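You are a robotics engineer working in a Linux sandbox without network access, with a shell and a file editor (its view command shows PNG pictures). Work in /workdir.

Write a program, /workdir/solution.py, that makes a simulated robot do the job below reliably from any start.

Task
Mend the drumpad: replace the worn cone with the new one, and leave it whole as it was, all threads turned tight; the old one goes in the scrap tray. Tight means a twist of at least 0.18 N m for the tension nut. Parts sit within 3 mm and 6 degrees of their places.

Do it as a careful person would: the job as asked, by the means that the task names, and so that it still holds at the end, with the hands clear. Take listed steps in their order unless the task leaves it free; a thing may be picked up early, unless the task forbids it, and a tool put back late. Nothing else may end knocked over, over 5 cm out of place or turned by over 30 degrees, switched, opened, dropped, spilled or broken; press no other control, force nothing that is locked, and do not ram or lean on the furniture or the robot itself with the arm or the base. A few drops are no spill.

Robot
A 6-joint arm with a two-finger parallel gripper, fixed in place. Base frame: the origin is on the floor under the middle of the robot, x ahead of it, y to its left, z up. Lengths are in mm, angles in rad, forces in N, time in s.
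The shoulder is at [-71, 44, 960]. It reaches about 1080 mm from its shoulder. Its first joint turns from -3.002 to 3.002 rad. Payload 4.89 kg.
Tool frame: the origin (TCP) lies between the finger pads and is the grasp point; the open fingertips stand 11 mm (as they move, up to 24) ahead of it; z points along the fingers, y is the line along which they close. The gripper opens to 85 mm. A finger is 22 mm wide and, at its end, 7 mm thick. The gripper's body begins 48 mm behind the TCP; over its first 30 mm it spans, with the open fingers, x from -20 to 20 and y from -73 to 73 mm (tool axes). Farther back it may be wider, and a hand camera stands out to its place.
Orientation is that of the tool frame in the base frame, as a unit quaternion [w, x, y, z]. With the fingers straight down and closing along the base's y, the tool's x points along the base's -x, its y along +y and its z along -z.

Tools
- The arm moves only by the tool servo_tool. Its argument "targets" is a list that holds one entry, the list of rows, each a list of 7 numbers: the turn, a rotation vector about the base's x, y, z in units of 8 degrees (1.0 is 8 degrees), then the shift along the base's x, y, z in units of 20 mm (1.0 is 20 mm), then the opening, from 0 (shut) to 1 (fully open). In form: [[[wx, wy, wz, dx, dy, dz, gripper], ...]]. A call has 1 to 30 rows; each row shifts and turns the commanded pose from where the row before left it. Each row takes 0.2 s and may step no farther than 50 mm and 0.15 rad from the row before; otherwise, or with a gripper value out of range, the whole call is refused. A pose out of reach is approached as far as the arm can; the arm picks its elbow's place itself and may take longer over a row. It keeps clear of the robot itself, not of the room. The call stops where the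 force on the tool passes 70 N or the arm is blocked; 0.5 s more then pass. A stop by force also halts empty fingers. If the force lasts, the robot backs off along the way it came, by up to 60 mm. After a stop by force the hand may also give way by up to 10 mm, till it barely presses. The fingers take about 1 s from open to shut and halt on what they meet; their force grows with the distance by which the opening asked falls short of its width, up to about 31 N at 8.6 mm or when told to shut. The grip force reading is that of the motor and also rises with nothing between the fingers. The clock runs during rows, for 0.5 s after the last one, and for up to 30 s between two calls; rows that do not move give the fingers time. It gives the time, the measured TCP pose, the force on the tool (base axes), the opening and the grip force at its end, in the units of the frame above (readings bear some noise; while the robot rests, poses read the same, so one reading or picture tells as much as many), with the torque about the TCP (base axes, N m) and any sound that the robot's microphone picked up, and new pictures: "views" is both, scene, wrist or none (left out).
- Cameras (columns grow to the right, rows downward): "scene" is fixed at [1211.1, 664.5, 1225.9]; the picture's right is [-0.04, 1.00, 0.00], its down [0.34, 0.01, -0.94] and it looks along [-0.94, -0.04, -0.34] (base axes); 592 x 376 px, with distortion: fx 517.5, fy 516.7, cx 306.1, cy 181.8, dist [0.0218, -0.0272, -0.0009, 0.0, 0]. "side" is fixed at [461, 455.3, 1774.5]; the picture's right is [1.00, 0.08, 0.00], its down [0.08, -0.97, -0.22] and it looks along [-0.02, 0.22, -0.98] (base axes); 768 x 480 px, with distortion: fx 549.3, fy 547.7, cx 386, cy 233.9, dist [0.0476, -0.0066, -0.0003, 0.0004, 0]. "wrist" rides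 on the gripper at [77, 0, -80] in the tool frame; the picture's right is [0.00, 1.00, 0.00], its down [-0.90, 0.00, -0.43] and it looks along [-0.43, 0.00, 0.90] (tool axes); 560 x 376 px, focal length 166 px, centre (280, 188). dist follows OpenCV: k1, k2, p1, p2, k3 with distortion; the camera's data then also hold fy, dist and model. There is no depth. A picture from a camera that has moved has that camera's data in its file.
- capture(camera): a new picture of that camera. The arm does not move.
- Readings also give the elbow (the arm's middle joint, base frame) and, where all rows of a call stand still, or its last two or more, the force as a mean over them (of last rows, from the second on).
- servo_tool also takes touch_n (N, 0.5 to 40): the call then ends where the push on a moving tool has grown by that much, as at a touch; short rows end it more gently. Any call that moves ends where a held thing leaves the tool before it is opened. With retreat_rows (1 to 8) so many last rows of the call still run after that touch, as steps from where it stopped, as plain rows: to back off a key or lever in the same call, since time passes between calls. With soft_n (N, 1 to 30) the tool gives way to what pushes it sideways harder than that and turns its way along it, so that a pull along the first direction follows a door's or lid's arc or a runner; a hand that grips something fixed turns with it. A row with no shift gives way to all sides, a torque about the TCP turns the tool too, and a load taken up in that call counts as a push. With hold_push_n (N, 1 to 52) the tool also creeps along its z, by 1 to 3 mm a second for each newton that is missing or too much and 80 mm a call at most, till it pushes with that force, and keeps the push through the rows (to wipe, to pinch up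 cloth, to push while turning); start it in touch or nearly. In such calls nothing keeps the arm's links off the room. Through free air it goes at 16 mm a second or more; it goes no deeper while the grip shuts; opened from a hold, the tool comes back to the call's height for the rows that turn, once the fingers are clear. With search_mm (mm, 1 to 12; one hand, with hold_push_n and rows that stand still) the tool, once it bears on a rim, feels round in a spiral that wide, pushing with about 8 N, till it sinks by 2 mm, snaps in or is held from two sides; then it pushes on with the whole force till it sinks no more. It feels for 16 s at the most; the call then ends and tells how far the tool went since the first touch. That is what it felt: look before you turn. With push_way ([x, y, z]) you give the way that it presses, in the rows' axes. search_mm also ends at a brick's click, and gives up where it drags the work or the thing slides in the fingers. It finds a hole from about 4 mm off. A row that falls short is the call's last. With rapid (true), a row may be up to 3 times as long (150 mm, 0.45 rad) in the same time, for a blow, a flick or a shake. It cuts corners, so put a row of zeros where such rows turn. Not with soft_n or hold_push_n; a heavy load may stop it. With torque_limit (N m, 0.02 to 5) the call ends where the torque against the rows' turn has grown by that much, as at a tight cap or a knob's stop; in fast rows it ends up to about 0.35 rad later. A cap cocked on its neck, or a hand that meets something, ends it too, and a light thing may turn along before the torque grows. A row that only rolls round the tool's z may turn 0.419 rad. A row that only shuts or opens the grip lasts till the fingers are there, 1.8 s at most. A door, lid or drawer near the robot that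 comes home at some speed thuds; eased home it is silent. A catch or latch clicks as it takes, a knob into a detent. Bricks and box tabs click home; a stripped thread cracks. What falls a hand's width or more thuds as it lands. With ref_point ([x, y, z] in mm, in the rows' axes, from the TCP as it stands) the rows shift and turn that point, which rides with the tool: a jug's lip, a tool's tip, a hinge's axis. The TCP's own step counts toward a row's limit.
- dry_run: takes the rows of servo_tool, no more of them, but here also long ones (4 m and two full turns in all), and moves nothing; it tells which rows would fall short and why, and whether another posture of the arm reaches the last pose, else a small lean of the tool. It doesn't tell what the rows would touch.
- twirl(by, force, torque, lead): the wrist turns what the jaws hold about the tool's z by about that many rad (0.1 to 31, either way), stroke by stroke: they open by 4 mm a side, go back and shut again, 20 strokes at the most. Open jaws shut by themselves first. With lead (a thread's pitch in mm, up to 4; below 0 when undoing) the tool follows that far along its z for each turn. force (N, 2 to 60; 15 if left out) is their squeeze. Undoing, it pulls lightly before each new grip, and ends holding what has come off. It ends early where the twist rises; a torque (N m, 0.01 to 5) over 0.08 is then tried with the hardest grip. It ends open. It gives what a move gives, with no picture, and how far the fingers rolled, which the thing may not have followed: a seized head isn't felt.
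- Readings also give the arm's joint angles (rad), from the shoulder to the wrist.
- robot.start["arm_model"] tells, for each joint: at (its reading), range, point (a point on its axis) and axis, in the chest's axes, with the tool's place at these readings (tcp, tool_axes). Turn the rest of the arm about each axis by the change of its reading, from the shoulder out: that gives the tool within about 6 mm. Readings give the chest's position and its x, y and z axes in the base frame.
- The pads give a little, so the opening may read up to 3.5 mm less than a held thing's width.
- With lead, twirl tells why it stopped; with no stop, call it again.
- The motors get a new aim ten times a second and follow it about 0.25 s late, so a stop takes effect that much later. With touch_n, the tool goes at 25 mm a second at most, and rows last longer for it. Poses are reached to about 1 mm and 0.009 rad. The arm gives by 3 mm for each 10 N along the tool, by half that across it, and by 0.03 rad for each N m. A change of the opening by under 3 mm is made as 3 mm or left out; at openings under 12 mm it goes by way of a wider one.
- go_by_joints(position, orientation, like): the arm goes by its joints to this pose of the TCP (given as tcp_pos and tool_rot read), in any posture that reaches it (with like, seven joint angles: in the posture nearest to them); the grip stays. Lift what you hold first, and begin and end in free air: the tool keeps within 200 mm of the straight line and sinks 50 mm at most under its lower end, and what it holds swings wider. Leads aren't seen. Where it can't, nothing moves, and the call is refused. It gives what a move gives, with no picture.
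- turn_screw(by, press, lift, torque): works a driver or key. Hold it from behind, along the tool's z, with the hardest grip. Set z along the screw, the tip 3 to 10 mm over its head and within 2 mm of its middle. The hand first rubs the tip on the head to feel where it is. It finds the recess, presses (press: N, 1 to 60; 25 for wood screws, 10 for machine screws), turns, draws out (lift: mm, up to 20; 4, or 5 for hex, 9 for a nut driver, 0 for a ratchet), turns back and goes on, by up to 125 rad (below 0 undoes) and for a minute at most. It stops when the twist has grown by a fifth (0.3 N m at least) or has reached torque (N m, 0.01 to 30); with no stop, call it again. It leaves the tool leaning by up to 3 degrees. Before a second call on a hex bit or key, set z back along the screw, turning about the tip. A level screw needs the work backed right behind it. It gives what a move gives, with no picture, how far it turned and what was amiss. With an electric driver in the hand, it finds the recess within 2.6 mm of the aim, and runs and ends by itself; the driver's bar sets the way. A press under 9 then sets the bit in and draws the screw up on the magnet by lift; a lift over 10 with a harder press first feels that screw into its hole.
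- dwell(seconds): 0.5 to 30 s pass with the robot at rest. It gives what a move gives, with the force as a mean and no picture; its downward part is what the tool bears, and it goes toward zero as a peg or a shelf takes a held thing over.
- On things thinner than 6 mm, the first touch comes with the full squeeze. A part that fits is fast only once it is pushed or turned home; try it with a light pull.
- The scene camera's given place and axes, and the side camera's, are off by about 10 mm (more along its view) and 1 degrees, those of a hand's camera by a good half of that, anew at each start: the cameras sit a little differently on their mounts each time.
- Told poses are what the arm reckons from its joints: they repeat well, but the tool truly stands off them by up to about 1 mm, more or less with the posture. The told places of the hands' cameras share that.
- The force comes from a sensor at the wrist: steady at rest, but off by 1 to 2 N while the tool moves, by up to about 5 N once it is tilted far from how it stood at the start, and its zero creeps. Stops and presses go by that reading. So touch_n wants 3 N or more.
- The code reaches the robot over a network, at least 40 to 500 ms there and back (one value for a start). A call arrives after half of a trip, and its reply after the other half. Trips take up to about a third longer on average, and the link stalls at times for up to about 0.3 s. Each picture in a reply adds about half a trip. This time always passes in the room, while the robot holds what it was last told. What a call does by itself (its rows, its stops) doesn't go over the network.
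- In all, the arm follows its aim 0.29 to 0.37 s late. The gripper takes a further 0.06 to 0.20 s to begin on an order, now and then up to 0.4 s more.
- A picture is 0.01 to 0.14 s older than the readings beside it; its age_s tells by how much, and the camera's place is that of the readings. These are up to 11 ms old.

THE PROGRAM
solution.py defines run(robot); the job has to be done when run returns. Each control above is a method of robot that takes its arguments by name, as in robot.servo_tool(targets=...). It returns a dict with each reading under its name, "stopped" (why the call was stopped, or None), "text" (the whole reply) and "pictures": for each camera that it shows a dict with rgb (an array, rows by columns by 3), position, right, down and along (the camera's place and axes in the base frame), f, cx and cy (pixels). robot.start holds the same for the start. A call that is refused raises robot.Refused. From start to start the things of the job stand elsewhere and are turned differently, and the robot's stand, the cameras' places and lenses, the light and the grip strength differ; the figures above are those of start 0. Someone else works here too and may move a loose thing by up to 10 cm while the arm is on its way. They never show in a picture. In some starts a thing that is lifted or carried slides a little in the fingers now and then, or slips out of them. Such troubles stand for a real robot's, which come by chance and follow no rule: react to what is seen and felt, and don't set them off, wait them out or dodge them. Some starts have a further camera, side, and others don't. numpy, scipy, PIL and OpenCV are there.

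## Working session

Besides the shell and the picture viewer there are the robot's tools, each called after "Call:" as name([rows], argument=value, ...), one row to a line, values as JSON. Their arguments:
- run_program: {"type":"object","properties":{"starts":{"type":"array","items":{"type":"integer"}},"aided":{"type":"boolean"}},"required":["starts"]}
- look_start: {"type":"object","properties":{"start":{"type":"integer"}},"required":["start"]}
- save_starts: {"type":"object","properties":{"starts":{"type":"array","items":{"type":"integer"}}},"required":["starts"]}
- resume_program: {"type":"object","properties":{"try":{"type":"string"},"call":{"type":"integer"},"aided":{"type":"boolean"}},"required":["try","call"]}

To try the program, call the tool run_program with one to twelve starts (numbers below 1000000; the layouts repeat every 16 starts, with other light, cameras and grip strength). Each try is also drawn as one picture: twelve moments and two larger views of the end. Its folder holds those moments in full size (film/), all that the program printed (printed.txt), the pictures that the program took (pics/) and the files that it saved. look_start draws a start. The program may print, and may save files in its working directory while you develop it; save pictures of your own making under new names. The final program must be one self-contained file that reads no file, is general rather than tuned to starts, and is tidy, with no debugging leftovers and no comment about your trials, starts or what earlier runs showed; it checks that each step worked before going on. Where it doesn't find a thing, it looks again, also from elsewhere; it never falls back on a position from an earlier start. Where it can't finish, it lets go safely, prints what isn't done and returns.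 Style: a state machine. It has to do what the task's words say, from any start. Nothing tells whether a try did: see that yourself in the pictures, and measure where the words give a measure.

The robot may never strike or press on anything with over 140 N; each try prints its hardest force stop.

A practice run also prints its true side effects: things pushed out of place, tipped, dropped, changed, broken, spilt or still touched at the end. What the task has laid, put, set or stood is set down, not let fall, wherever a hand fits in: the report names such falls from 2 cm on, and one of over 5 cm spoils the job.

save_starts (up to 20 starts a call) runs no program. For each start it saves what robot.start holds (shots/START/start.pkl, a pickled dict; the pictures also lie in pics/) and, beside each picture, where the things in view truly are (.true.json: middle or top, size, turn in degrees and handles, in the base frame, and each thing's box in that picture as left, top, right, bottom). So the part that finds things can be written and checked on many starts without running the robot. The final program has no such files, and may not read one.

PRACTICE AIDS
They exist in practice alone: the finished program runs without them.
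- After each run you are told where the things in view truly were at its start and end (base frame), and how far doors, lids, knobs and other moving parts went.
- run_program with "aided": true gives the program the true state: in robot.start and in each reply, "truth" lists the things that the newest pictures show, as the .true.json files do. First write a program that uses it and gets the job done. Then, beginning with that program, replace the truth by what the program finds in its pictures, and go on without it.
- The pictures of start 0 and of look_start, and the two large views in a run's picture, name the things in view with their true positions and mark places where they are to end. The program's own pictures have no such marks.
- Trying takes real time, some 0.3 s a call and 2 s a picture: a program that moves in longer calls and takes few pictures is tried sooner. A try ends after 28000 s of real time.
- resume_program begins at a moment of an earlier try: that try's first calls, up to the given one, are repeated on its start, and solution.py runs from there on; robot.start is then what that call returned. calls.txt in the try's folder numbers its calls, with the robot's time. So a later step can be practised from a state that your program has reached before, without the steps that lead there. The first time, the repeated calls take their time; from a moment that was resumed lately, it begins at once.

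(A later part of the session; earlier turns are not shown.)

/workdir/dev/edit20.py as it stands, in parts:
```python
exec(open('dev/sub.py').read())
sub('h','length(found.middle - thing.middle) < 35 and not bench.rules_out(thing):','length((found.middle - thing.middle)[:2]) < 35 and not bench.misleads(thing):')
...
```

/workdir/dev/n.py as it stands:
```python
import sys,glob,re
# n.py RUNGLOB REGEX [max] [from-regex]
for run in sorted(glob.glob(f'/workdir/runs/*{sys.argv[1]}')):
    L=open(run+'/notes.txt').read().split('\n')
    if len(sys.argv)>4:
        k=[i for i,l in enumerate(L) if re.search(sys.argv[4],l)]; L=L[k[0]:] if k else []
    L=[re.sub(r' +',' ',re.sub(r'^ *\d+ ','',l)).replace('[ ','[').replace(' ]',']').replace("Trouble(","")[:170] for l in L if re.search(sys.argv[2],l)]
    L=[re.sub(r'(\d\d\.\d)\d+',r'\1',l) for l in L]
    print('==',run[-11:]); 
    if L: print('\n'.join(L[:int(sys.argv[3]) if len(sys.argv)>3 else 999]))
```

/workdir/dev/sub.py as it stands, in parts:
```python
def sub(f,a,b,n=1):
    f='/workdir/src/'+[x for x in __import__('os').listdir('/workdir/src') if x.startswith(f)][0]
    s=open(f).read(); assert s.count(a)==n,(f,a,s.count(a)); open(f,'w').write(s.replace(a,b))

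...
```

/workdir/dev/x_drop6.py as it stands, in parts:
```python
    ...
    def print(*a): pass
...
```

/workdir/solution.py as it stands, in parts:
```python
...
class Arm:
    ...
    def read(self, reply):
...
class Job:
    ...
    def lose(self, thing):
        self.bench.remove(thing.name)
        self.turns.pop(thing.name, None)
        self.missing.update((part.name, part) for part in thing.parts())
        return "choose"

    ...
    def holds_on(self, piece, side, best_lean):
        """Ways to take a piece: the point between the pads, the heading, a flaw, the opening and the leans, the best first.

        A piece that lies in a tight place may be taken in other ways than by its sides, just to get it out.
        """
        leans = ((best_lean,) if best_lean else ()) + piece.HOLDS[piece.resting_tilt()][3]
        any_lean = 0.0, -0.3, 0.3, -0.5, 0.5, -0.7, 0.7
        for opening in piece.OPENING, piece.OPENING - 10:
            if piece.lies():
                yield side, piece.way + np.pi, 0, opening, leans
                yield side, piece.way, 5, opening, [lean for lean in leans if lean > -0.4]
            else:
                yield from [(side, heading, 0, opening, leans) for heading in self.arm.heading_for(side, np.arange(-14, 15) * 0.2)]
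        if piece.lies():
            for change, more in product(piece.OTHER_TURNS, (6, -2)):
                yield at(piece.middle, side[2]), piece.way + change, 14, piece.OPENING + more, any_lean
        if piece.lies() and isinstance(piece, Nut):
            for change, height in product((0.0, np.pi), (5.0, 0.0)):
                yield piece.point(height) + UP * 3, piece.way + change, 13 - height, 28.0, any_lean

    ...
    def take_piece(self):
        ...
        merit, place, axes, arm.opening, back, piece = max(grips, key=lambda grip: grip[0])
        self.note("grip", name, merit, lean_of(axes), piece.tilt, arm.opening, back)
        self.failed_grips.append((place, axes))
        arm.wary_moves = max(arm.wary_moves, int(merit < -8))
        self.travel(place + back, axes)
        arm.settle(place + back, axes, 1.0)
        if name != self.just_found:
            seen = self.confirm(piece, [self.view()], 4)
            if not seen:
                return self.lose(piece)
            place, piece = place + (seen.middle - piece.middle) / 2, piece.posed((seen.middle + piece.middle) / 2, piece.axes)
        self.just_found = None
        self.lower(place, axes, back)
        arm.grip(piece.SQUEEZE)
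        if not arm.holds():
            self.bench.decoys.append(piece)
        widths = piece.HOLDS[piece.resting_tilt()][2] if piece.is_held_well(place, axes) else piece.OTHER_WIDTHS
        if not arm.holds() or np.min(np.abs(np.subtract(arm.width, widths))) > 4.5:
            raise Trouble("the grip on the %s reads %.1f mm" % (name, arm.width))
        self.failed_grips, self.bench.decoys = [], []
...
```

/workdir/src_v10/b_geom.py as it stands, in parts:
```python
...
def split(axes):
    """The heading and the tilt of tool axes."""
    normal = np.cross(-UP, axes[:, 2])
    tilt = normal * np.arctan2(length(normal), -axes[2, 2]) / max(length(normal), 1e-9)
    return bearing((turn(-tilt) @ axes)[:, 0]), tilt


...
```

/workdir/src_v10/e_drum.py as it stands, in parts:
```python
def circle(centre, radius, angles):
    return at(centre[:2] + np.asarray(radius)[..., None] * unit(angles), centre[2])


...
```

```bash
cd /workdir && python dev/n.py '044_start173' '.' 600 | awk '/^#113/{p=1} /^#328/{p=0} p' | grep -v -E 'twist|seated|drive_nut|tighten' | cut -c1-150 | head -100; ls runs/044_start173 runs/044_start173/film; cat runs/044_start173/printed.txt | head -20
```

```text
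#113 > put_aside third nut
#114 DROP third nut 1
#116 > make_room stack
#116 part aside [197.9 -0.149] []
#116 > take_part stack
#116 pinch 90.0 2.964 True 0.0
#118 part seen [-0.088 -0.034 0.347] 0.0 2.915 [2.865]
#123 held part [-0.54 0.138 -0.387] [-0.007 0.001 0.01] 1.923
#125 held part [0.186 -0.087 0.191] [0. -0. -0.] 1.902
#125 > park_part stack
#131 down stack True [0.269 -0.049 0.549] 9.8
#135 let go [1.358 0.337 0.651] [0.014 0. -0.007] 1.82
#135 > take_piece worn cone
#135 grip worn cone 13.9 -0.0 0.0 50.0 [0. 0. 29.1]
#137 confirm worn cone 1 [-1.25 -0.5 0.] 0.533
#141 > scrap_cone worn cone
#143 confirm tray 1 [0. -0.5 0.] 0.766
#148 down worn cone True [0.095 0.174 34.7] 26.5
#148 !! scrap_cone "something is in the cone's way")
#148 > recover worn cone
#150 > put_aside worn cone
#150 aside worn cone [-219.2 -105.9] 0.0 0.004
#152 intruder None
#154 down worn cone True [0.046 0.472 -0.4] 26.5
#157 confirm worn cone 1 [0. 1. 0.] 0.665
#157 > take_stock bench
#161 confirm tray 2 [-0.75 0. 0.] 0.886
#161 confirm new cone 2 [0.375 0. 0.] 0.629
#161 confirm first nut 2 [0.375 0.375 0.] 0.387
#161 confirm second nut 2 [-0.375 0. 0.] 0.35
#161 confirm third nut 2 [-6. 6. 0.] 0.011
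#161 confirm stack 2 [-0.375 1.875 0.] 2.247
#161 confirm worn cone 2 [0. -1.5 0.] 0.525
#161 > search worn cone
#171 close [250.0 563.4 761.4] 0.0 0.0 0.533
#171 > take_piece third nut
#171 grip third nut 1.763 -0.0 0.0 46.0 [0. 0. 23.2]
#178 > put_aside third nut
#178 aside third nut [-261.6 -49.3] 0.0 0.002
#180 intruder None
#183 down third nut True [0.015 0.055 -0.] 25.7
#186 confirm third nut 1 [0.5 0. 0.] 0.537
#186 > take_piece worn cone
#186 grip worn cone 13.7 -0.0 0.0 50.0 [0. 0. 33.6]
#188 confirm worn cone 1 [0.75 -0.25 0.] 0.634
#196 > scrap_cone worn cone
#198 confirm tray 1 [0. -1. 0.] 0.818
#203 down worn cone True [0.045 0.11 -0.102] 26.5
#206 confirm worn cone 1 [0. 0. 0.] 0.626
#206 > take_piece new cone
#206 grip new cone 12.3 -0.0 0.0 50.0 [0. 0. 33.6]
#208 confirm new cone 1 [0. 0.5 0.] 0.862
#215 > seat_cone new cone
#218 down new cone True [0.132 0.011 2.4] 26.5
#224 cone top -0.2
#224 > take_part stack
#224 pinch 90.0 15.1 True 0.0
#226 part seen [-0.752 0.548 0.453] 0.0 2.295 [2.395]
#234 held part [-1.025 -0.23 -0.207] [-0.003 -0.004 0.017] 1.93
#236 held part [0.183 0.309 0.369] [0.001 -0.001 -0.003] 1.906
#236 > fit_part stack
#238 held part [-0.596 -0.042 -0.39] [-0. 0.004 0.003] 1.847
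#244 swivelled [-0.069 -0.348 12.1] None [-0.3 -0.9 -2.7] [0.05 0.05 0.02]
#245 down stack True [-0.469 -0.448 0.475] 9.8
#249 let go [0.714 -0.059 0.642] [0.008 0.002 -0.003] 1.708
#249 > take_piece third nut
#249 grip third nut 13.9 -0.0 0.0 46.0 [0. 0. 23.2]
#251 confirm third nut 1 [-0.25 -0.5 0.] 0.519
#258 > start_nut third nut
#261 down third nut True [-0.176 -0.523 8.2] 25.4
#262 searched [-0.476 -1.323 -0.6]
#290 > take_piece second nut
#290 grip second nut 13.9 -0.0 0.0 46.0 [0. 0. 23.2]
#292 confirm second nut 1 [-0.5 0. 0.] 0.478
#295 > start_nut second nut
#301 down second nut True [0.049 -0.84 8.401] 25.7
#302 searched [-0.151 -1.44 -0.099]
runs/044_start173:
calls.txt
film
film.png
log.pkl
notes.txt
pics
printed.txt
solution.py

runs/044_start173/film:
00_0s.png
01_47s.png
02_95s.png
03_164s.png
04_236s.png
05_325s.png
06_458s.png
07_632s.png
08_831s.png
09_1029s.png
10_1206s.png
11_1354s.png
The drumpad is mended.
```

View /workdir/runs/044_start173/film.png

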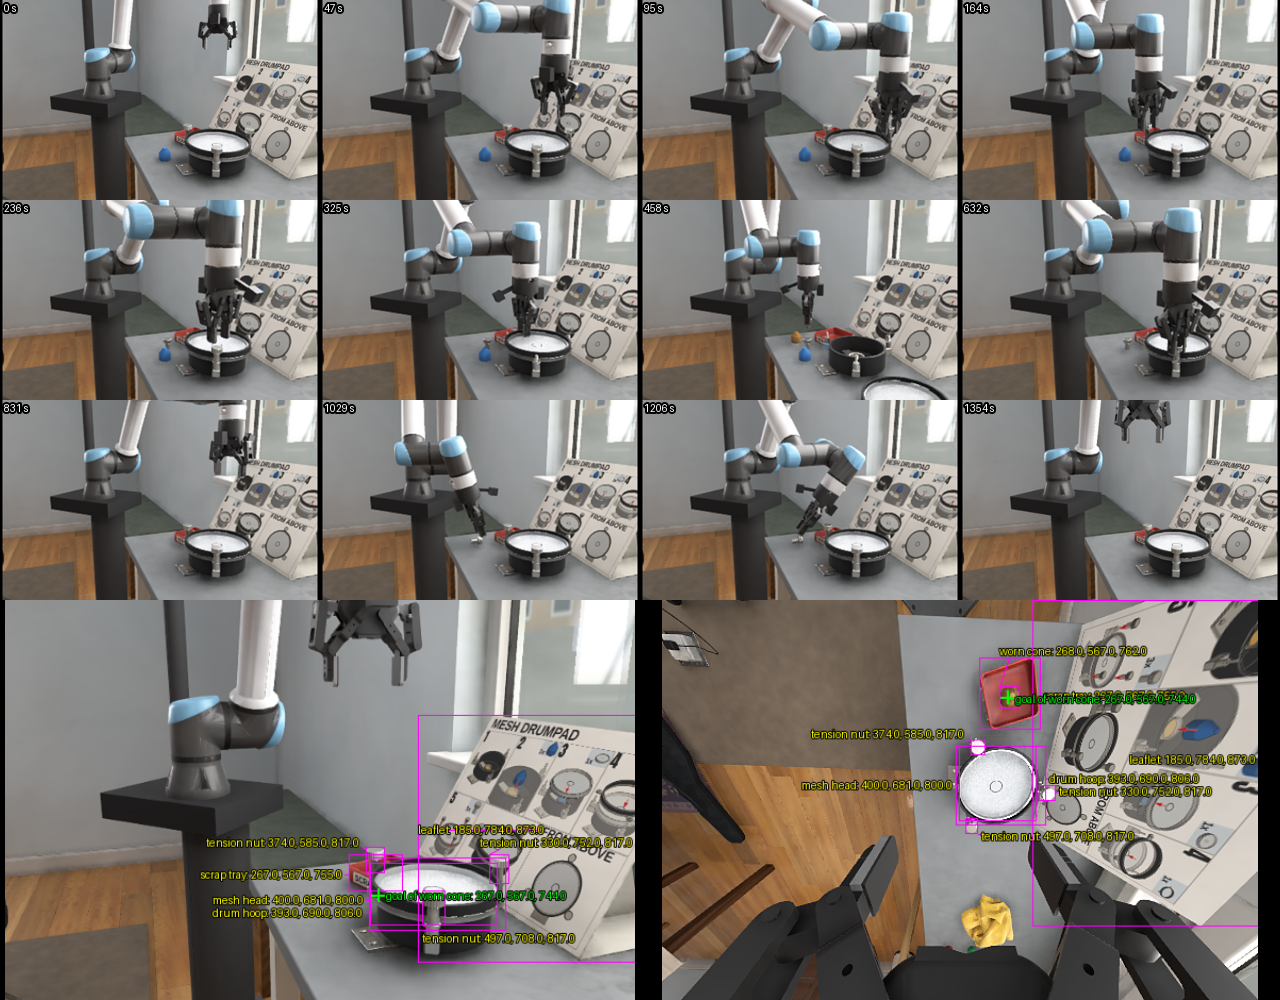

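```bash
cd /workdir && ls runs/044_start173/pics | grep wrist.png | tr '\n' ' ' | cut -c1-1500; echo; cat runs/044_start173/pics/$(ls runs/044_start173/pics | grep 'wrist.json' | sed -n 20p); sed -n 1,60p src/d_view.py; cat dev/mont.py
```

```text
000_wrist.png 005_wrist.png 007_wrist.png 010_wrist.png 012_wrist.png 015_wrist.png 017_wrist.png 020_wrist.png 059_wrist.png 065_wrist.png 103_wrist.png 109_wrist.png 149_wrist.png 155_wrist.png 157_wrist.png 168_wrist.png 170_wrist.png 177_wrist.png 187_wrist.png 192_wrist.png 195_wrist.png 197_wrist.png 199_wrist.png 201_wrist.png 203_wrist.png 206_wrist.png 208_wrist.png 218_wrist.png 224_wrist.png 226_wrist.png 237_wrist.png 245_wrist.png 247_wrist.png 267_wrist.png 275_wrist.png 277_wrist.png 280_wrist.png 291_wrist.png 293_wrist.png 338_wrist.png 378_wrist.png 380_wrist.png 383_wrist.png 385_wrist.png 387_wrist.png 389_wrist.png 399_wrist.png 405_wrist.png 409_wrist.png 411_wrist.png 413_wrist.png 415_wrist.png 417_wrist.png 419_wrist.png 428_wrist.png 433_wrist.png 435_wrist.png 445_wrist.png 450_wrist.png 452_wrist.png 458_wrist.png 463_wrist.png 468_wrist.png 470_wrist.png 472_wrist.png 474_wrist.png 476_wrist.png 478_wrist.png 488_wrist.png 493_wrist.png 495_wrist.png 503_wrist.png 508_wrist.png 511_wrist.png 514_wrist.png 516_wrist.png 518_wrist.png 520_wrist.png 522_wrist.png 530_wrist.png 535_wrist.png 542_wrist.png 544_wrist.png 546_wrist.png 548_wrist.png 550_wrist.png 552_wrist.png 560_wrist.png 568_wrist.png 572_wrist.png 579_wrist.png 584_wrist.png 586_wrist.png 628_wrist.png 630_wrist.png 632_wrist.png 

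{"position": [326.5, 376.3, 895.8], "right": [-0.9948, -0.1026, -0.0045], "down": [-0.0942, 0.8953, 0.4355], "along": [-0.0407, 0.4335, -0.9002], "f": 165.8, "cx": 280.0, "cy": 188.0, "age_s": 0.021}

# ---------------------------------------------------------------- pictures

def fingertips(width):
    """How far the fingertips stand ahead of the TCP."""
    return 23.5 - 12.5 * (width / 85.0) ** 2.2


class View:
    """A picture with its camera. A mount is a correction of the camera: a shift and a turn in its own axes."""

    def __init__(self, picture, mount=None, width=None):
        self.rgb = np.ascontiguousarray(picture["rgb"], np.float32)
        self.light = np.log(self.rgb.mean(2) + 12.0)
        self.told_place = np.array(picture["position"], float)
        self.told_axes = np.array([picture[name] for name in ("right", "down", "along")], float).T
        self.focal = np.array([picture["f"], picture.get("fy", picture["f"])])
        self.middle = np.array([picture["cx"], picture["cy"]])
        self.dist = picture.get("dist", np.zeros(5))
        self.remount(np.zeros(6) if mount is None else mount)
        self.clear, self.table = np.ones(self.light.shape, np.float32), None
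        if width is not None:
            self.hide_fingers(width)

    def remount(self, mount):
        self.place = self.told_place + self.told_axes @ mount[:3]
        self.axes = self.told_axes @ turn(mount[3:])

    def within(self, origin, axes):
        """The same view in the frame of a thing."""
        other = copy(self)
        other.place, other.axes = (self.place - origin) @ axes, axes.T @ self.axes
        return other

    def hide_fingers(self, width):
        """Marks the part of a wrist picture that the gripper covers."""
        half, tip = width / 2, fingertips(width)
        for side in (-1, 1):
            self.hide([(x, side * y, z) for x in (-12, 12) for y in (half - 1.5, half + 9) for z in (tip + 1, tip - 40)])
            self.hide([(x, side * y, z) for x in (-12, 20)
                       for y, z in ((half + 1, tip - 38), (half + 25, tip - 44), (half / 4 + 70, -95), (6, -95))])
        self.hide([(x, y, z) for x in (-12, 36) for y in (-40, 40) for z in (-57, -85)])

    def hide(self, tool_points):
        local = (np.array(tool_points, float) - CAMERA_PLACE) @ CAMERA_AXES
        self.clear[self.cover(self.told_place + local @ self.told_axes.T)] = 0.0

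    def cover(self, points):
        """The pixels that a convex thing covers."""
        mask = np.zeros(self.light.shape, np.uint8)
        return cv2.fillConvexPoly(mask, cv2.convexHull(np.round(self.pixels(points)).astype(np.int32)), 1) > 0

    def pixels(self, points):
        local = (points - self.place) @ self.axes
        depth = np.maximum(local[..., 2], 1.0)
        x, y = np.clip(local[..., 0] / depth, -2, 2), np.clip(local[..., 1] / depth, -2, 2)
        k1, k2, p1, p2, k3 = self.dist
        r2 = np.minimum(x * x + y * y, 1.0)
        gain = 1 + r2 * (k1 + r2 * (k2 + r2 * k3))
import sys, cv2, numpy as np, glob
# usage: mont.py out cols scale files...
out,cols,sc=sys.argv[1],int(sys.argv[2]),float(sys.argv[3])
ims=[]
for f in sys.argv[4:]:
    crop=None
    if '@' in f: f,c=f.split('@'); crop=[int(v) for v in c.split(',')]
    im=cv2.imread(f)
    if crop: im=im[crop[1]:crop[3],crop[0]:crop[2]]
    im=cv2.resize(im,None,fx=sc,fy=sc,interpolation=cv2.INTER_CUBIC if sc>1 else cv2.INTER_AREA)
    cv2.putText(im,'/'.join(f.split('/')[-3::2])[:-4],(3,12),0,0.42,(0,255,0),1)
    ims.append(im)
h=max(i.shape[0] for i in ims); w=max(i.shape[1] for i in ims)
ims=[cv2.copyMakeBorder(i,0,h-i.shape[0],0,w-i.shape[1],0) for i in ims]
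while len(ims)%cols: ims.append(np.zeros_like(ims[0]))
cv2.imwrite(out,np.vstack([np.hstack(ims[i:i+cols]) for i in range(0,len(ims),cols)]))
```

```bash
cd /workdir && cat > dev/track.py <<'EOF'
# track.py RUN x y z FIRST LAST out : crops of the wrist pictures round a place
import sys,glob,json,cv2,numpy as np
run=sys.argv[1]; p=np.array([float(v) for v in sys.argv[2:5]]); a,b=int(sys.argv[5]),int(sys.argv[6])
ims=[]
for f in sorted(glob.glob(f'/workdir/runs/{run}/pics/*_wrist.png')):
    n=int(f.split('/')[-1][:3])
    if not a<=n<=b: continue
    c=json.load(open(f[:-3]+'json')); d=p-np.array(c['position']); z=d@c['along']
    if z<10: continue
    u,v=c['cx']+c['f']*(d@c['right'])/z, c['cy']+c['f']*(d@c['down'])/z
    if not(0<u<560 and 0<v<376): continue
    s=160/(130*c['f']/z)
    im=cv2.warpAffine(cv2.imread(f),np.array([[s,0,80-s*u],[0,s,80-s*v]]),(160,160),flags=cv2.INTER_CUBIC)
    cv2.circle(im,(80,80),2,(0,0,255),-1); cv2.putText(im,str(n),(3,14),0,0.5,(0,255,0),1); ims.append(im)
while len(ims)%8: ims.append(np.zeros_like(ims[0]))
cv2.imwrite(sys.argv[7],np.vstack([np.hstack(ims[i:i+8]) for i in range(0,len(ims),8)]))
EOF
python dev/track.py 044_start173 275 668 765 190 395 v/track1.png; grep -c . runs/044_start173/calls.txt; sed -n '195,200p' runs/044_start173/calls.txt | cut -c1-200
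```

```text
574
195 483.1 s servo_tool
196 485.0 s servo_tool
197 488.4 s servo_tool
198 488.6 s capture
199 489.7 s servo_tool
200 490.8 s servo_tool
```

View /workdir/v/track1.png

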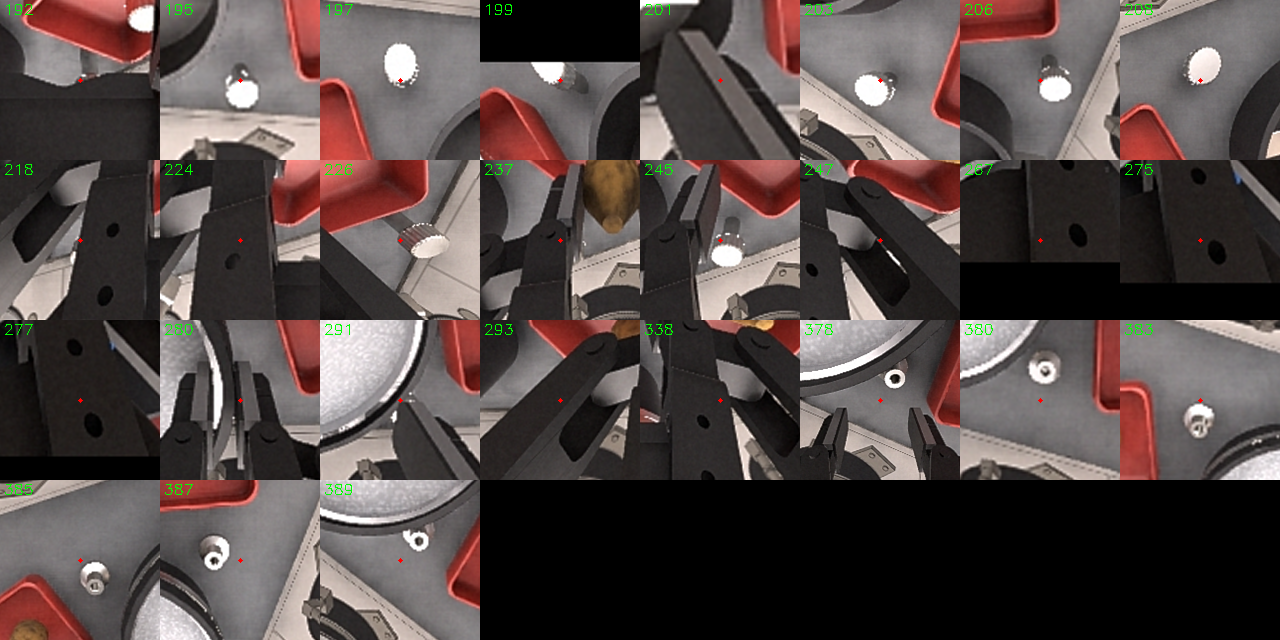

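```bash
cd /workdir && python dev/mont.py v/m.png 2 1.15 runs/044_start173/pics/{280,291,293,338}_wrist.png; cat dev/calls.py | head -30
```

```text
import pickle,sys,glob,numpy as np
run=glob.glob(f'/workdir/runs/*{sys.argv[1]}')[-1]
s,log,m=pickle.load(open(run+'/log.pkl','rb'))
a,b=int(sys.argv[2]),int(sys.argv[3])
for i in range(a,min(b,len(log))):
    n,k,o=log[i]
    if 'clock' not in o: print(i+1,n); continue
    r=np.array(k.get('targets',[[[0]*7]])[0]); 
    print(i+1,n[:5],len(r),'d',np.round(r[:,3:6].sum(0)*20,1).tolist(),'w',np.round(r[:,:3].sum(0)*np.radians(8),2).tolist(),'g%.0f'%(r[-1,6]*85),*[f'{a}={b}' for a,b in k.items() if a!='targets'],'|',o['clock'],o['tcp_pos'],'F',o['wrist_force'],'T',o['wrist_torque'][2],'w',o['width'],o['finger_force'],'q6 %.2f'%o['joint angles'][-1],(o['stopped'] or '')[:60],o.get('sound') or '')
if len(sys.argv)>4: print(log[int(sys.argv[4])-1][2]['text'], log[int(sys.argv[4])-1][2].keys())
```

View /workdir/v/m.png

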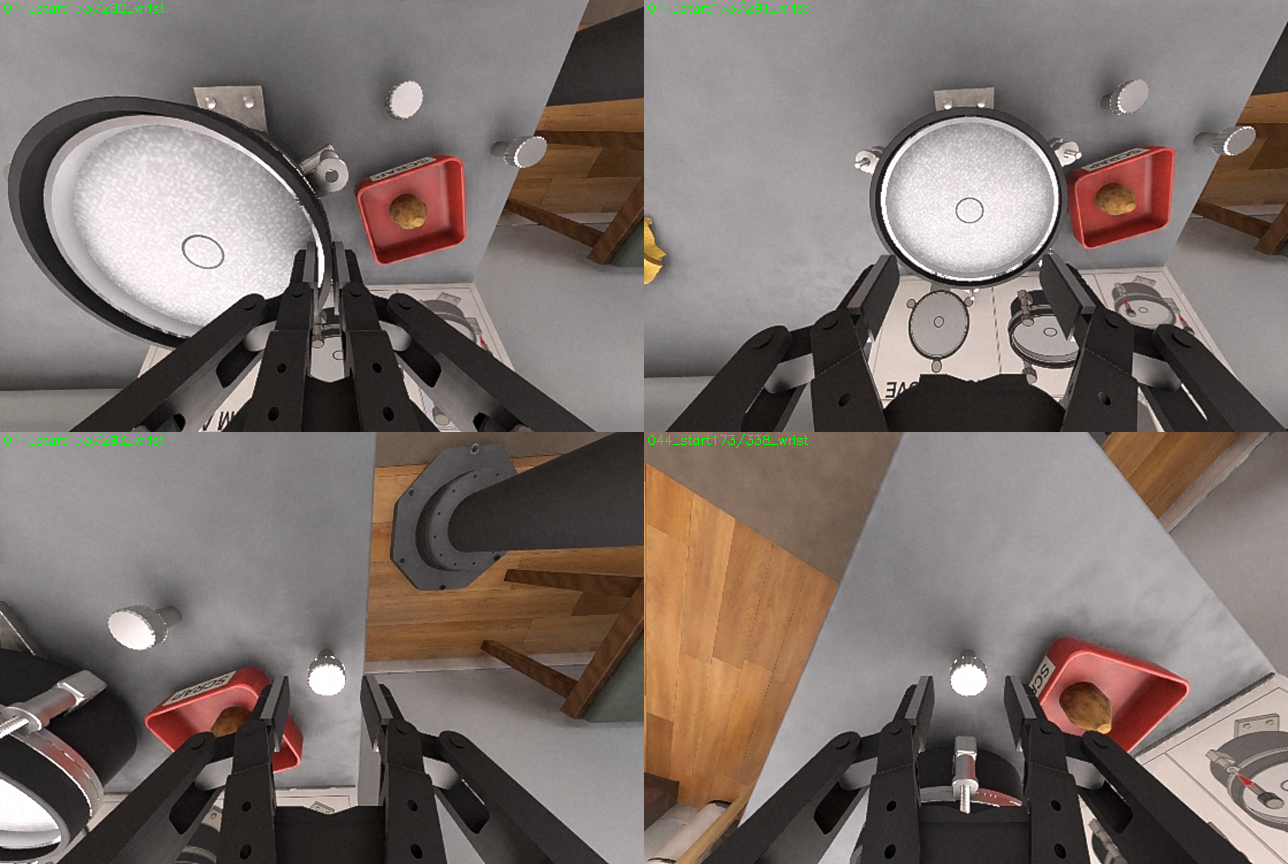

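```bash
cd /workdir && python - <<'EOF'
import pickle,numpy as np
s,log,m=pickle.load(open('runs/044_start173/log.pkl','rb'))
last=None
for i,(n,k,o) in enumerate(log[:345]):
    if o.get('sound') or (o.get('stopped') and 'touch' not in o['stopped'] and i>200): print(i+1,n,o.get('sound'),(o.get('stopped') or '')[:70],o.get('tcp_pos'))
    t=o.get('truth')
    if t:
        nuts=[np.round(x.get('middle')).tolist() for x in t if 'nut' in str(x.get('name','')) and x.get('middle') is not None and abs(x['middle'][0]-280)<30 and abs(x['middle'][1]-665)<30]
        if i>150 and nuts: print('   truth',i+1,nuts)
EOF
```

```text
203 servo_tool None stopped in row 30: the force on the tool changed by as much as was ask [267.8, 567.9, 772.7]
218 servo_tool None stopped in row 16: the force on the tool changed by as much as was ask [399.9, 682.9, 791.8]
223 servo_tool None stopped in row 13: the force on the tool changed by as much as was ask [399.5, 682.7, 820.2]
245 servo_tool None stopped in row 13: the force on the tool changed by as much as was ask [341.1, 624.7, 824.1]
261 servo_tool None stopped in row 10: the force on the tool changed by as much as was ask [496.3, 708.3, 851.9]
262 servo_tool None stopped in row 5: it sank and bears again, or is held from two sides;  [496.0, 707.5, 843.1]
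282 servo_tool None stopped in row 9: the torque grew by the amount asked; the commanded p [496.5, 707.6, 843.4]
301 servo_tool None stopped in row 9: the force on the tool changed by as much as was aske [373.5, 585.0, 852.1]
302 servo_tool None stopped in row 5: it sank and bears again, or is held from two sides;  [373.3, 584.4, 843.6]
319 servo_tool None stopped in row 9: the torque grew by the amount asked; the commanded p [374.2, 586.3, 843.1]
```

```bash
cd /workdir && python dev/calls.py 044_start173 322 332 | cut -c1-220; python dev/n.py '0[23]2_start*' '> search|close' 8 | cut -c1-100 | head -90
```

```text
323 servo 1 d [0.0, 0.0, 0.0] w [0.0, 0.0, 0.0] g0 | 810.4 [373.8, 586.1, 844.1] F [-0.2, -0.8, -1.1] T 0.01 w 26.1 33.1 q6 -1.06  
324 servo 2 d [0.0, 0.0, 0.0] w [0.0, 0.0, -0.14] g0 | 811.6 [373.9, 586.1, 844.1] F [0.1, -1.3, 2.4] T 0.11 w 26.1 32.6 q6 -0.93  
325 servo 2 d [0.0, 0.0, 0.0] w [0.0, 0.0, -0.14] g0 | 812.9 [374.0, 586.1, 844.1] F [2.1, 0.7, -0.8] T 0.17 w 26.1 32.7 q6 -0.78  
326 servo 2 d [0.0, 0.0, 0.0] w [0.0, 0.0, -0.14] g0 | 814.1 [374.2, 586.1, 844.0] F [0.1, -0.3, -1.1] T 0.34 w 26.1 32.7 q6 -0.65  
327 servo 1 d [0.0, 0.0, 0.0] w [0.0, 0.0, 0.0] g40 | 815.6 [374.2, 586.1, 844.1] F [0.1, 0.0, -1.1] T -0.01 w 39.8 0.0 q6 -0.64  
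328 servo 2 d [0.0, 0.0, 22.0] w [-0.0, -0.0, -0.0] g40 | 816.9 [373.7, 585.7, 866.1] F [-0.1, -0.5, -0.2] T -0.01 w 39.8 0.1 q6 -0.64  
329 servo 18 d [-105.3, 87.2, -64.9] w [0.0, 0.0, 1.37] g46 | 822.4 [268.6, 673.4, 800.6] F [0.1, -0.3, -0.3] T 0.02 w 45.6 0.1 q6 -1.80  
330 capture
331 servo 8 d [-0.0, -0.1, 179.0] w [0.0, 0.0, -0.23] g85 | 825.1 [268.5, 673.3, 979.8] F [0.2, -0.6, -1.0] T -0.01 w 85.0 0.1 q6 -1.58  
332 capture
== 22_start144
#248 > search second nut
#258 close [238.0 673.1 751.0] 1.33 0.162 0.38
== 22_start145
== 22_start146
#158 > search new cone
#168 close [578.2 641.0 758.2] 0.0 0.0 0.604
== 22_start147
#137 > search worn cone
#147 close [365.8 788.0 778.8] 0.0 0.0 0.314
== 22_start148
#236 > search second nut
#246 close [302.9 541.8 758.5] 3.142 0.0 0.157
#252 close [277.9 610.3 753.8] 1.571 -1.177 0.152
#280 close [295.9 546.1 752.0] 1.33 -1.439 0.154
#286 close [205.4 762.8 758.5] 3.142 0.0 0.123
#292 close [225.4 864.8 752.0] 1.33 -3.957 0.177
#302 close [265.4 819.6 753.8] 1.571 -0.785 0.111
#308 close [200.9 761.6 758.5] 3.142 0.0 0.161
== 22_start149
#206 > search third nut
#216 close [442.2 705.5 757.4] 0.0 0.0 0.326
== 22_start150
#207 > search third nut
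#217 close [312.8 503.1 751.5] 1.33 -0.302 0.134
#223 close [487.0 706.4 758.] 3.142 0.0 0.312
#264 > search third nut
#274 close [440.3 631.4 751.5] 1.33 0.362 0.312
== 22_start151
== 22_start152
== 22_start153
#203 > search third nut
#213 close [431.5 519.4 751.4] 1.33 -2.448 0.105
#219 close [347.0 461.9 755.4] 1.33 -4.351 0.11
#246 close [325.3 633.2 757.9] 0.0 0.0 0.473
#252 > search bench
#262 close [339.3 570.2 757.9] 3.142 0.0 0.376
#281 > search third nut
#291 close [315.0 582.9 751.4] 1.33 -3.997 0.269
== 22_start154
#266 > search third nut
#276 close [198.4 666.9 757.8] 3.142 0.0 0.357
== 22_start155Traceback (most recent call last):
  File "/workdir/dev/n.py", line 4, in <module>
    L=open(run+'/notes.txt').read().split('\n')
      ~~~~^^^^^^^^^^^^^^^^^^
FileNotFoundError: [Errno 2] No such file or directory: '/workdir/runs/032_start188/notes.txt'
```

```bash
cd /workdir && sed -n '327,331p' runs/044_start173/calls.txt && python - <<'EOF'
import pickle,numpy as np
s,log,m=pickle.load(open('runs/044_start173/log.pkl','rb'))
rows=log[328][1]['targets']
print(np.round(np.array(rows[0])[:,3:6]*20).tolist())
open('solution.py','w').write('''
import numpy as np
def show(tag,r):
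    print(tag,r.get("tcp_pos"),r.get("sound"),[(np.round(t["middle"]).tolist()) for t in r.get("truth",[]) if "nut" in str(t.get("name",t)) and "middle" in t])
def run(robot):
    g=46/85
    r=robot.servo_tool(targets=[[[0,0,0,0,0,2,g]]*3],views="wrist"); show("up",r)
    for k in range(2):
        r=robot.servo_tool(targets=[[[0,0,1,0,0,0,g]]*10],views="wrist"); show("turned",r)
    r=robot.servo_tool(targets=[[[0,0,-1,0,0,0,g]]*20+[[0,0,0,0,0,-2,g]]*3],views="wrist"); show("back",r)
    rows=%r
    for a in range(0,18,3):
        r=robot.servo_tool(targets=[rows[0][a:a+3]],views="wrist"); show("way",r)
'''%(np.array(rows).tolist(),))
EOF
```

```text
327 815.6 s servo_tool
328 816.9 s servo_tool
329 822.4 s servo_tool
330 822.5 s capture
331 825.1 s servo_tool
[[0.0, 0.0, 24.0], [0.0, 0.0, 0.0], [0.0, 0.0, 0.0], [-11.0, 9.0, 0.0], [-11.0, 9.0, 0.0], [-11.0, 9.0, 0.0], [-11.0, 9.0, 0.0], [-11.0, 9.0, 0.0], [-11.0, 9.0, 0.0], [-11.0, 9.0, 0.0], [-11.0, 9.0, 0.0], [-11.0, 9.0, 0.0], [-11.0, 9.0, 0.0], [0.0, 0.0, 0.0], [0.0, 0.0, 0.0], [0.0, 0.0, -30.0], [0.0, 0.0, -30.0], [0.0, 0.0, -30.0]]
```

Call:
resume_program(try="044_start173", call=328, aided=true)

```text
start 173: the program ran to its end; ended at 839 s after 10 calls; force stops 0; side effects: none; picture: runs/045_start173/film.png
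truly, at the start (base frame, mm): new cone middle [428.0, 538.0, 758.0], turned 43.0 degrees; mesh head middle [400.0, 682.0, 800.0], turned 45.0 degrees; drum hoop middle [392.0, 690.0, 806.0], turned 45.0 degrees; tension nut middle [330.0, 752.0, 817.0], turned 45.0 degrees; tension nut middle [374.0, 585.0, 817.0], turned 45.0 degrees; tension nut middle [497.0, 708.0, 817.0], turned 45.0 degrees; scrap tray top [267.0, 567.0, 744.0], turned 63.0 degrees; leaflet middle [185.0, 784.0, 873.0], turned 45.0 degrees; scrap tray middle [267.0, 567.0, 755.0], turned 63.0 degrees
truly, at the end (base frame, mm): new cone middle [400.0, 682.0, 779.0], turned 3.0 degrees; mesh head middle [400.0, 681.0, 800.0], turned 45.0 degrees; drum hoop middle [393.0, 690.0, 806.0], turned 45.0 degrees; tension nut middle [269.0, 673.0, 757.0], turned 112.0 degrees; tension nut middle [374.0, 585.0, 817.0], turned -64.0 degrees; tension nut middle [497.0, 708.0, 817.0], turned 87.0 degrees; worn cone middle [268.0, 567.0, 762.0], turned 33.0 degrees; scrap tray top [267.0, 567.0, 744.0], turned 63.0 degrees; scrap tray middle [267.0, 567.0, 755.0], turned 63.0 degrees; leaflet middle [185.0, 784.0, 873.0], turned 45.0 degrees
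up [373.5, 586.0, 986.0] None []
turned [373.5, 586.0, 986.0] None []
turned [371.8, 587.5, 985.9] None []
back [371.4, 587.8, 865.8] None []
way [371.6, 587.6, 889.4] None []
way [340.1, 613.5, 889.7] None []
way [308.9, 639.8, 889.5] None []
way [277.0, 665.9, 889.6] None []
way [266.8, 674.6, 889.4] None []
way [267.1, 674.6, 800.6] None []
```

```bash
cd /workdir && cp -r src src_v11 && cat > dev/edit21.py <<'EOF'
exec(open('dev/sub.py').read())
sub('h','''            if not seen:
                return self.lose(piece)
            place, piece =''','''            if not seen:
                self.failed_grips.pop()
                return self.lose(piece)
            place, piece =''')
sub('h','yield side, piece.way, 5, opening,','yield side, piece.way, 8, opening,')
EOF
python dev/edit21.py && diff -r src src_v11; python dev/build.py final && python dev/lint.py && cat dev/lint.py | head -30; awk 'length>130' solution.py | wc -l; awk 'length>120' solution.py | wc -l; wc -l solution.py; cat src/a_head.py src/b_geom.py
```

```text
diff -r src/h_job.py src_v11/h_job.py
398c398
<                 yield side, piece.way, 8, opening, [lean for lean in leans if lean > -0.4]
---
>                 yield side, piece.way, 5, opening, [lean for lean in leans if lean > -0.4]
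533d532
<                 self.failed_grips.pop()
unused arg seen_from values
unused arg rings values
unused arg contour eye
unused arg contour eye
[]
import ast,re,collections
src=open('/workdir/solution.py').read(); t=ast.parse(src)
loads=collections.Counter()
for n in ast.walk(t):
    if isinstance(n,ast.Name) and isinstance(n.ctx,ast.Load): loads[n.id]+=1
    if isinstance(n,ast.Attribute) and isinstance(n.ctx,ast.Load): loads[n.attr]+=1
    if isinstance(n,ast.Constant) and isinstance(n.value,str): loads[n.value]+=1
for n in ast.walk(t):
    if isinstance(n,(ast.FunctionDef,ast.ClassDef)) and not loads[n.name] and not n.name.startswith('__') and n.name!='run': print('unused def',n.name)
    if isinstance(n,ast.Attribute) and isinstance(n.ctx,ast.Store) and not loads[n.attr]: print('unused attr',n.attr,n.lineno)
    if isinstance(n,ast.Name) and isinstance(n.ctx,ast.Store) and not loads[n.id] and n.id!='_': print('unused name',n.id,n.lineno)
    if isinstance(n,ast.alias) and not loads[(n.asname or n.name).split('.')[0]]: print('unused import',n.name)
    if isinstance(n,ast.FunctionDef):
        L={x.id for x in ast.walk(n) if isinstance(x,ast.Name) and isinstance(x.ctx,ast.Load)}
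        for x in ast.walk(n):
            if isinstance(x,ast.Name) and isinstance(x.ctx,ast.Store) and x.id not in L and x.id!='_': print('unused local',n.name,x.id,x.lineno)
        for a in n.args.args:
            if a.arg not in L and a.arg!='self': print('unused arg',n.name,a.arg)
import builtins,symtable
top={s.get_name() for s in symtable.symtable(src,'s','exec').get_symbols() if s.is_assigned() or s.is_imported() or s.is_namespace()}
def walk(tb):
    for s in tb.get_symbols():
        if s.is_global() and s.is_referenced() and s.get_name() not in top and not hasattr(builtins,s.get_name()): print('undefined',tb.get_name(),s.get_name())
    for c in tb.get_children(): walk(c)
walk(symtable.symtable(src,'s','exec'))
for i,l in enumerate(src.split('\n'),1):
    if len(l)>132: print(i,len(l),l.strip())
print([w for w in re.findall(r'(?i)\b(note|truth|trial|debug|start \d+|open\(|pickle|todo)\b',src)])
7
70
2140 solution.py
"""Mends a mesh drumpad: takes it apart, swaps the worn cone for the new one and builds it up again.

Lengths are in mm and angles in rad. Heights of the parts count from the table top, with the drum whole.
"""
from contextlib import suppress
from copy import copy
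from functools import cached_property
from itertools import product

import cv2
import numpy as np
from scipy import ndimage
from scipy.optimize import least_squares
from scipy.spatial.distance import cdist
from scipy.spatial.transform import Rotation

UP = np.array([0.0, 0.0, 1.0])
TAU = 2 * np.pi
THIRDS = np.arange(3) * TAU / 3

PADS = np.array([0.0, 0.0, 18.0])
CAMERA_PLACE = np.array([77.0, 0.0, -80.0])
CAMERA_AXES = np.array([[0.0, 1.0, 0.0], [-0.903, 0.0, -0.43], [-0.43, 0.0, 0.903]]).T

USUAL_TABLE = 740.0
SHELL_RADIUS, SHELL_TOP, SHELL_FLOOR, CUP_FLOOR, CUP_TOP = 76.0, 59.0, 11.5, 21.0, 31.0
HEAD_FOOT, MESH_HEIGHT, SPOT_RADIUS, RIM_BORE, RIM_RADIUS, RIM_TOP = 52.0, 59.6, 13.0, 77.0, 81.3, 69.0
HOOP_FOOT, HOOP_TOP, HOOP_BORE, HOOP_RADIUS = 56.0, 76.0, 82.0, 87.0
EAR_TOP, EAR_RADIUS, HOLE_RADIUS = 60.0, 9.4, 3.7
LUG_TOP, STUD_CIRCLE, STUD_TOP, THREAD_LENGTH, PITCH = 38.0, 100.0, 76.0, 6.0, 1.0
NUT_RADIUS, NUT_LENGTH, NUT_TOP = 12.8, 35.0, 95.0
TRAY_HALF, TRAY_TOP, TRAY_FLOOR = 50.0, 30.0, 4.0
LEAFLET_LEAN, LEAFLET_TOP, LEAFLET_HALF, LEAFLET_DEPTH, LEAFLET_OVERHANG = 0.505, 270.0, 210.0, 190.0, 4.0

CARRY_HEIGHT, TRAVEL_HEIGHT, SEARCH_HEIGHT, SAFE_HEIGHT = 80.0, 150.0, 240.0, 340.0
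TURNING_HEIGHT, TURNING_OPENING = 104.0, 40.0
PINCH_HEIGHT, PINCH_OPENING = 84.2, 30.0
TIGHT, TIGHT_ENOUGH = 0.34, 0.26
FAINT_EDGE = 0.022
MOST_TROUBLES, MOST_DRAGS, MOST_STEPS = 16, 20, 400

NUTS = ("first nut", "second nut", "third nut")

# ---------------------------------------------------------------- geometry

def wrap(angle, period=TAU):
    return (angle + period / 2) % period - period / 2


def unit(angle):
    """The level unit vector (or vectors) of a bearing."""
    return np.stack([np.cos(angle), np.sin(angle)], -1)


def bearing(vector):
    return np.arctan2(vector[..., 1], vector[..., 0])


def length(vector):
    return np.linalg.norm(vector, axis=-1)


def at(xy, z):
    """Points in space from level places and heights."""
    xy = np.asarray(xy, float)[..., :2]
    return np.concatenate([xy, np.broadcast_to(z, xy.shape[:-1])[..., None]], -1)


def turn(vector):
    return Rotation.from_rotvec(vector).as_matrix()


def turn_between(start, end):
    return Rotation.from_matrix(end @ start.T).as_rotvec()


def attitude(heading, tilt=(0.0, 0.0, 0.0)):
    """Tool axes with the fingers down and the camera toward a heading, then tilted by a rotation vector."""
    return turn(tilt) @ turn(UP * heading) @ np.diag([1.0, -1.0, -1.0])


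def leaning(heading, lean):
    """Tool axes with the fingers leaning away from the camera's side, their pads still upright."""
    return attitude(heading, at(unit(heading + np.pi / 2), 0.0) * lean)


def split(axes):
    """The heading and the tilt of tool axes."""
    normal = np.cross(-UP, axes[:, 2])
    tilt = normal * np.arctan2(length(normal), -axes[2, 2]) / max(length(normal), 1e-9)
    return bearing((turn(-tilt) @ axes)[:, 0]), tilt


def lean_of(axes):
    return np.arctan2(-axes[2, 0], -axes[2, 2])


def repeats(poses, place, axes):
    """How many of some poses are close to one."""
    return sum(length(place - pose[0]) < 15 and length(turn_between(axes, pose[1])) < 0.3 for pose in poses)
```

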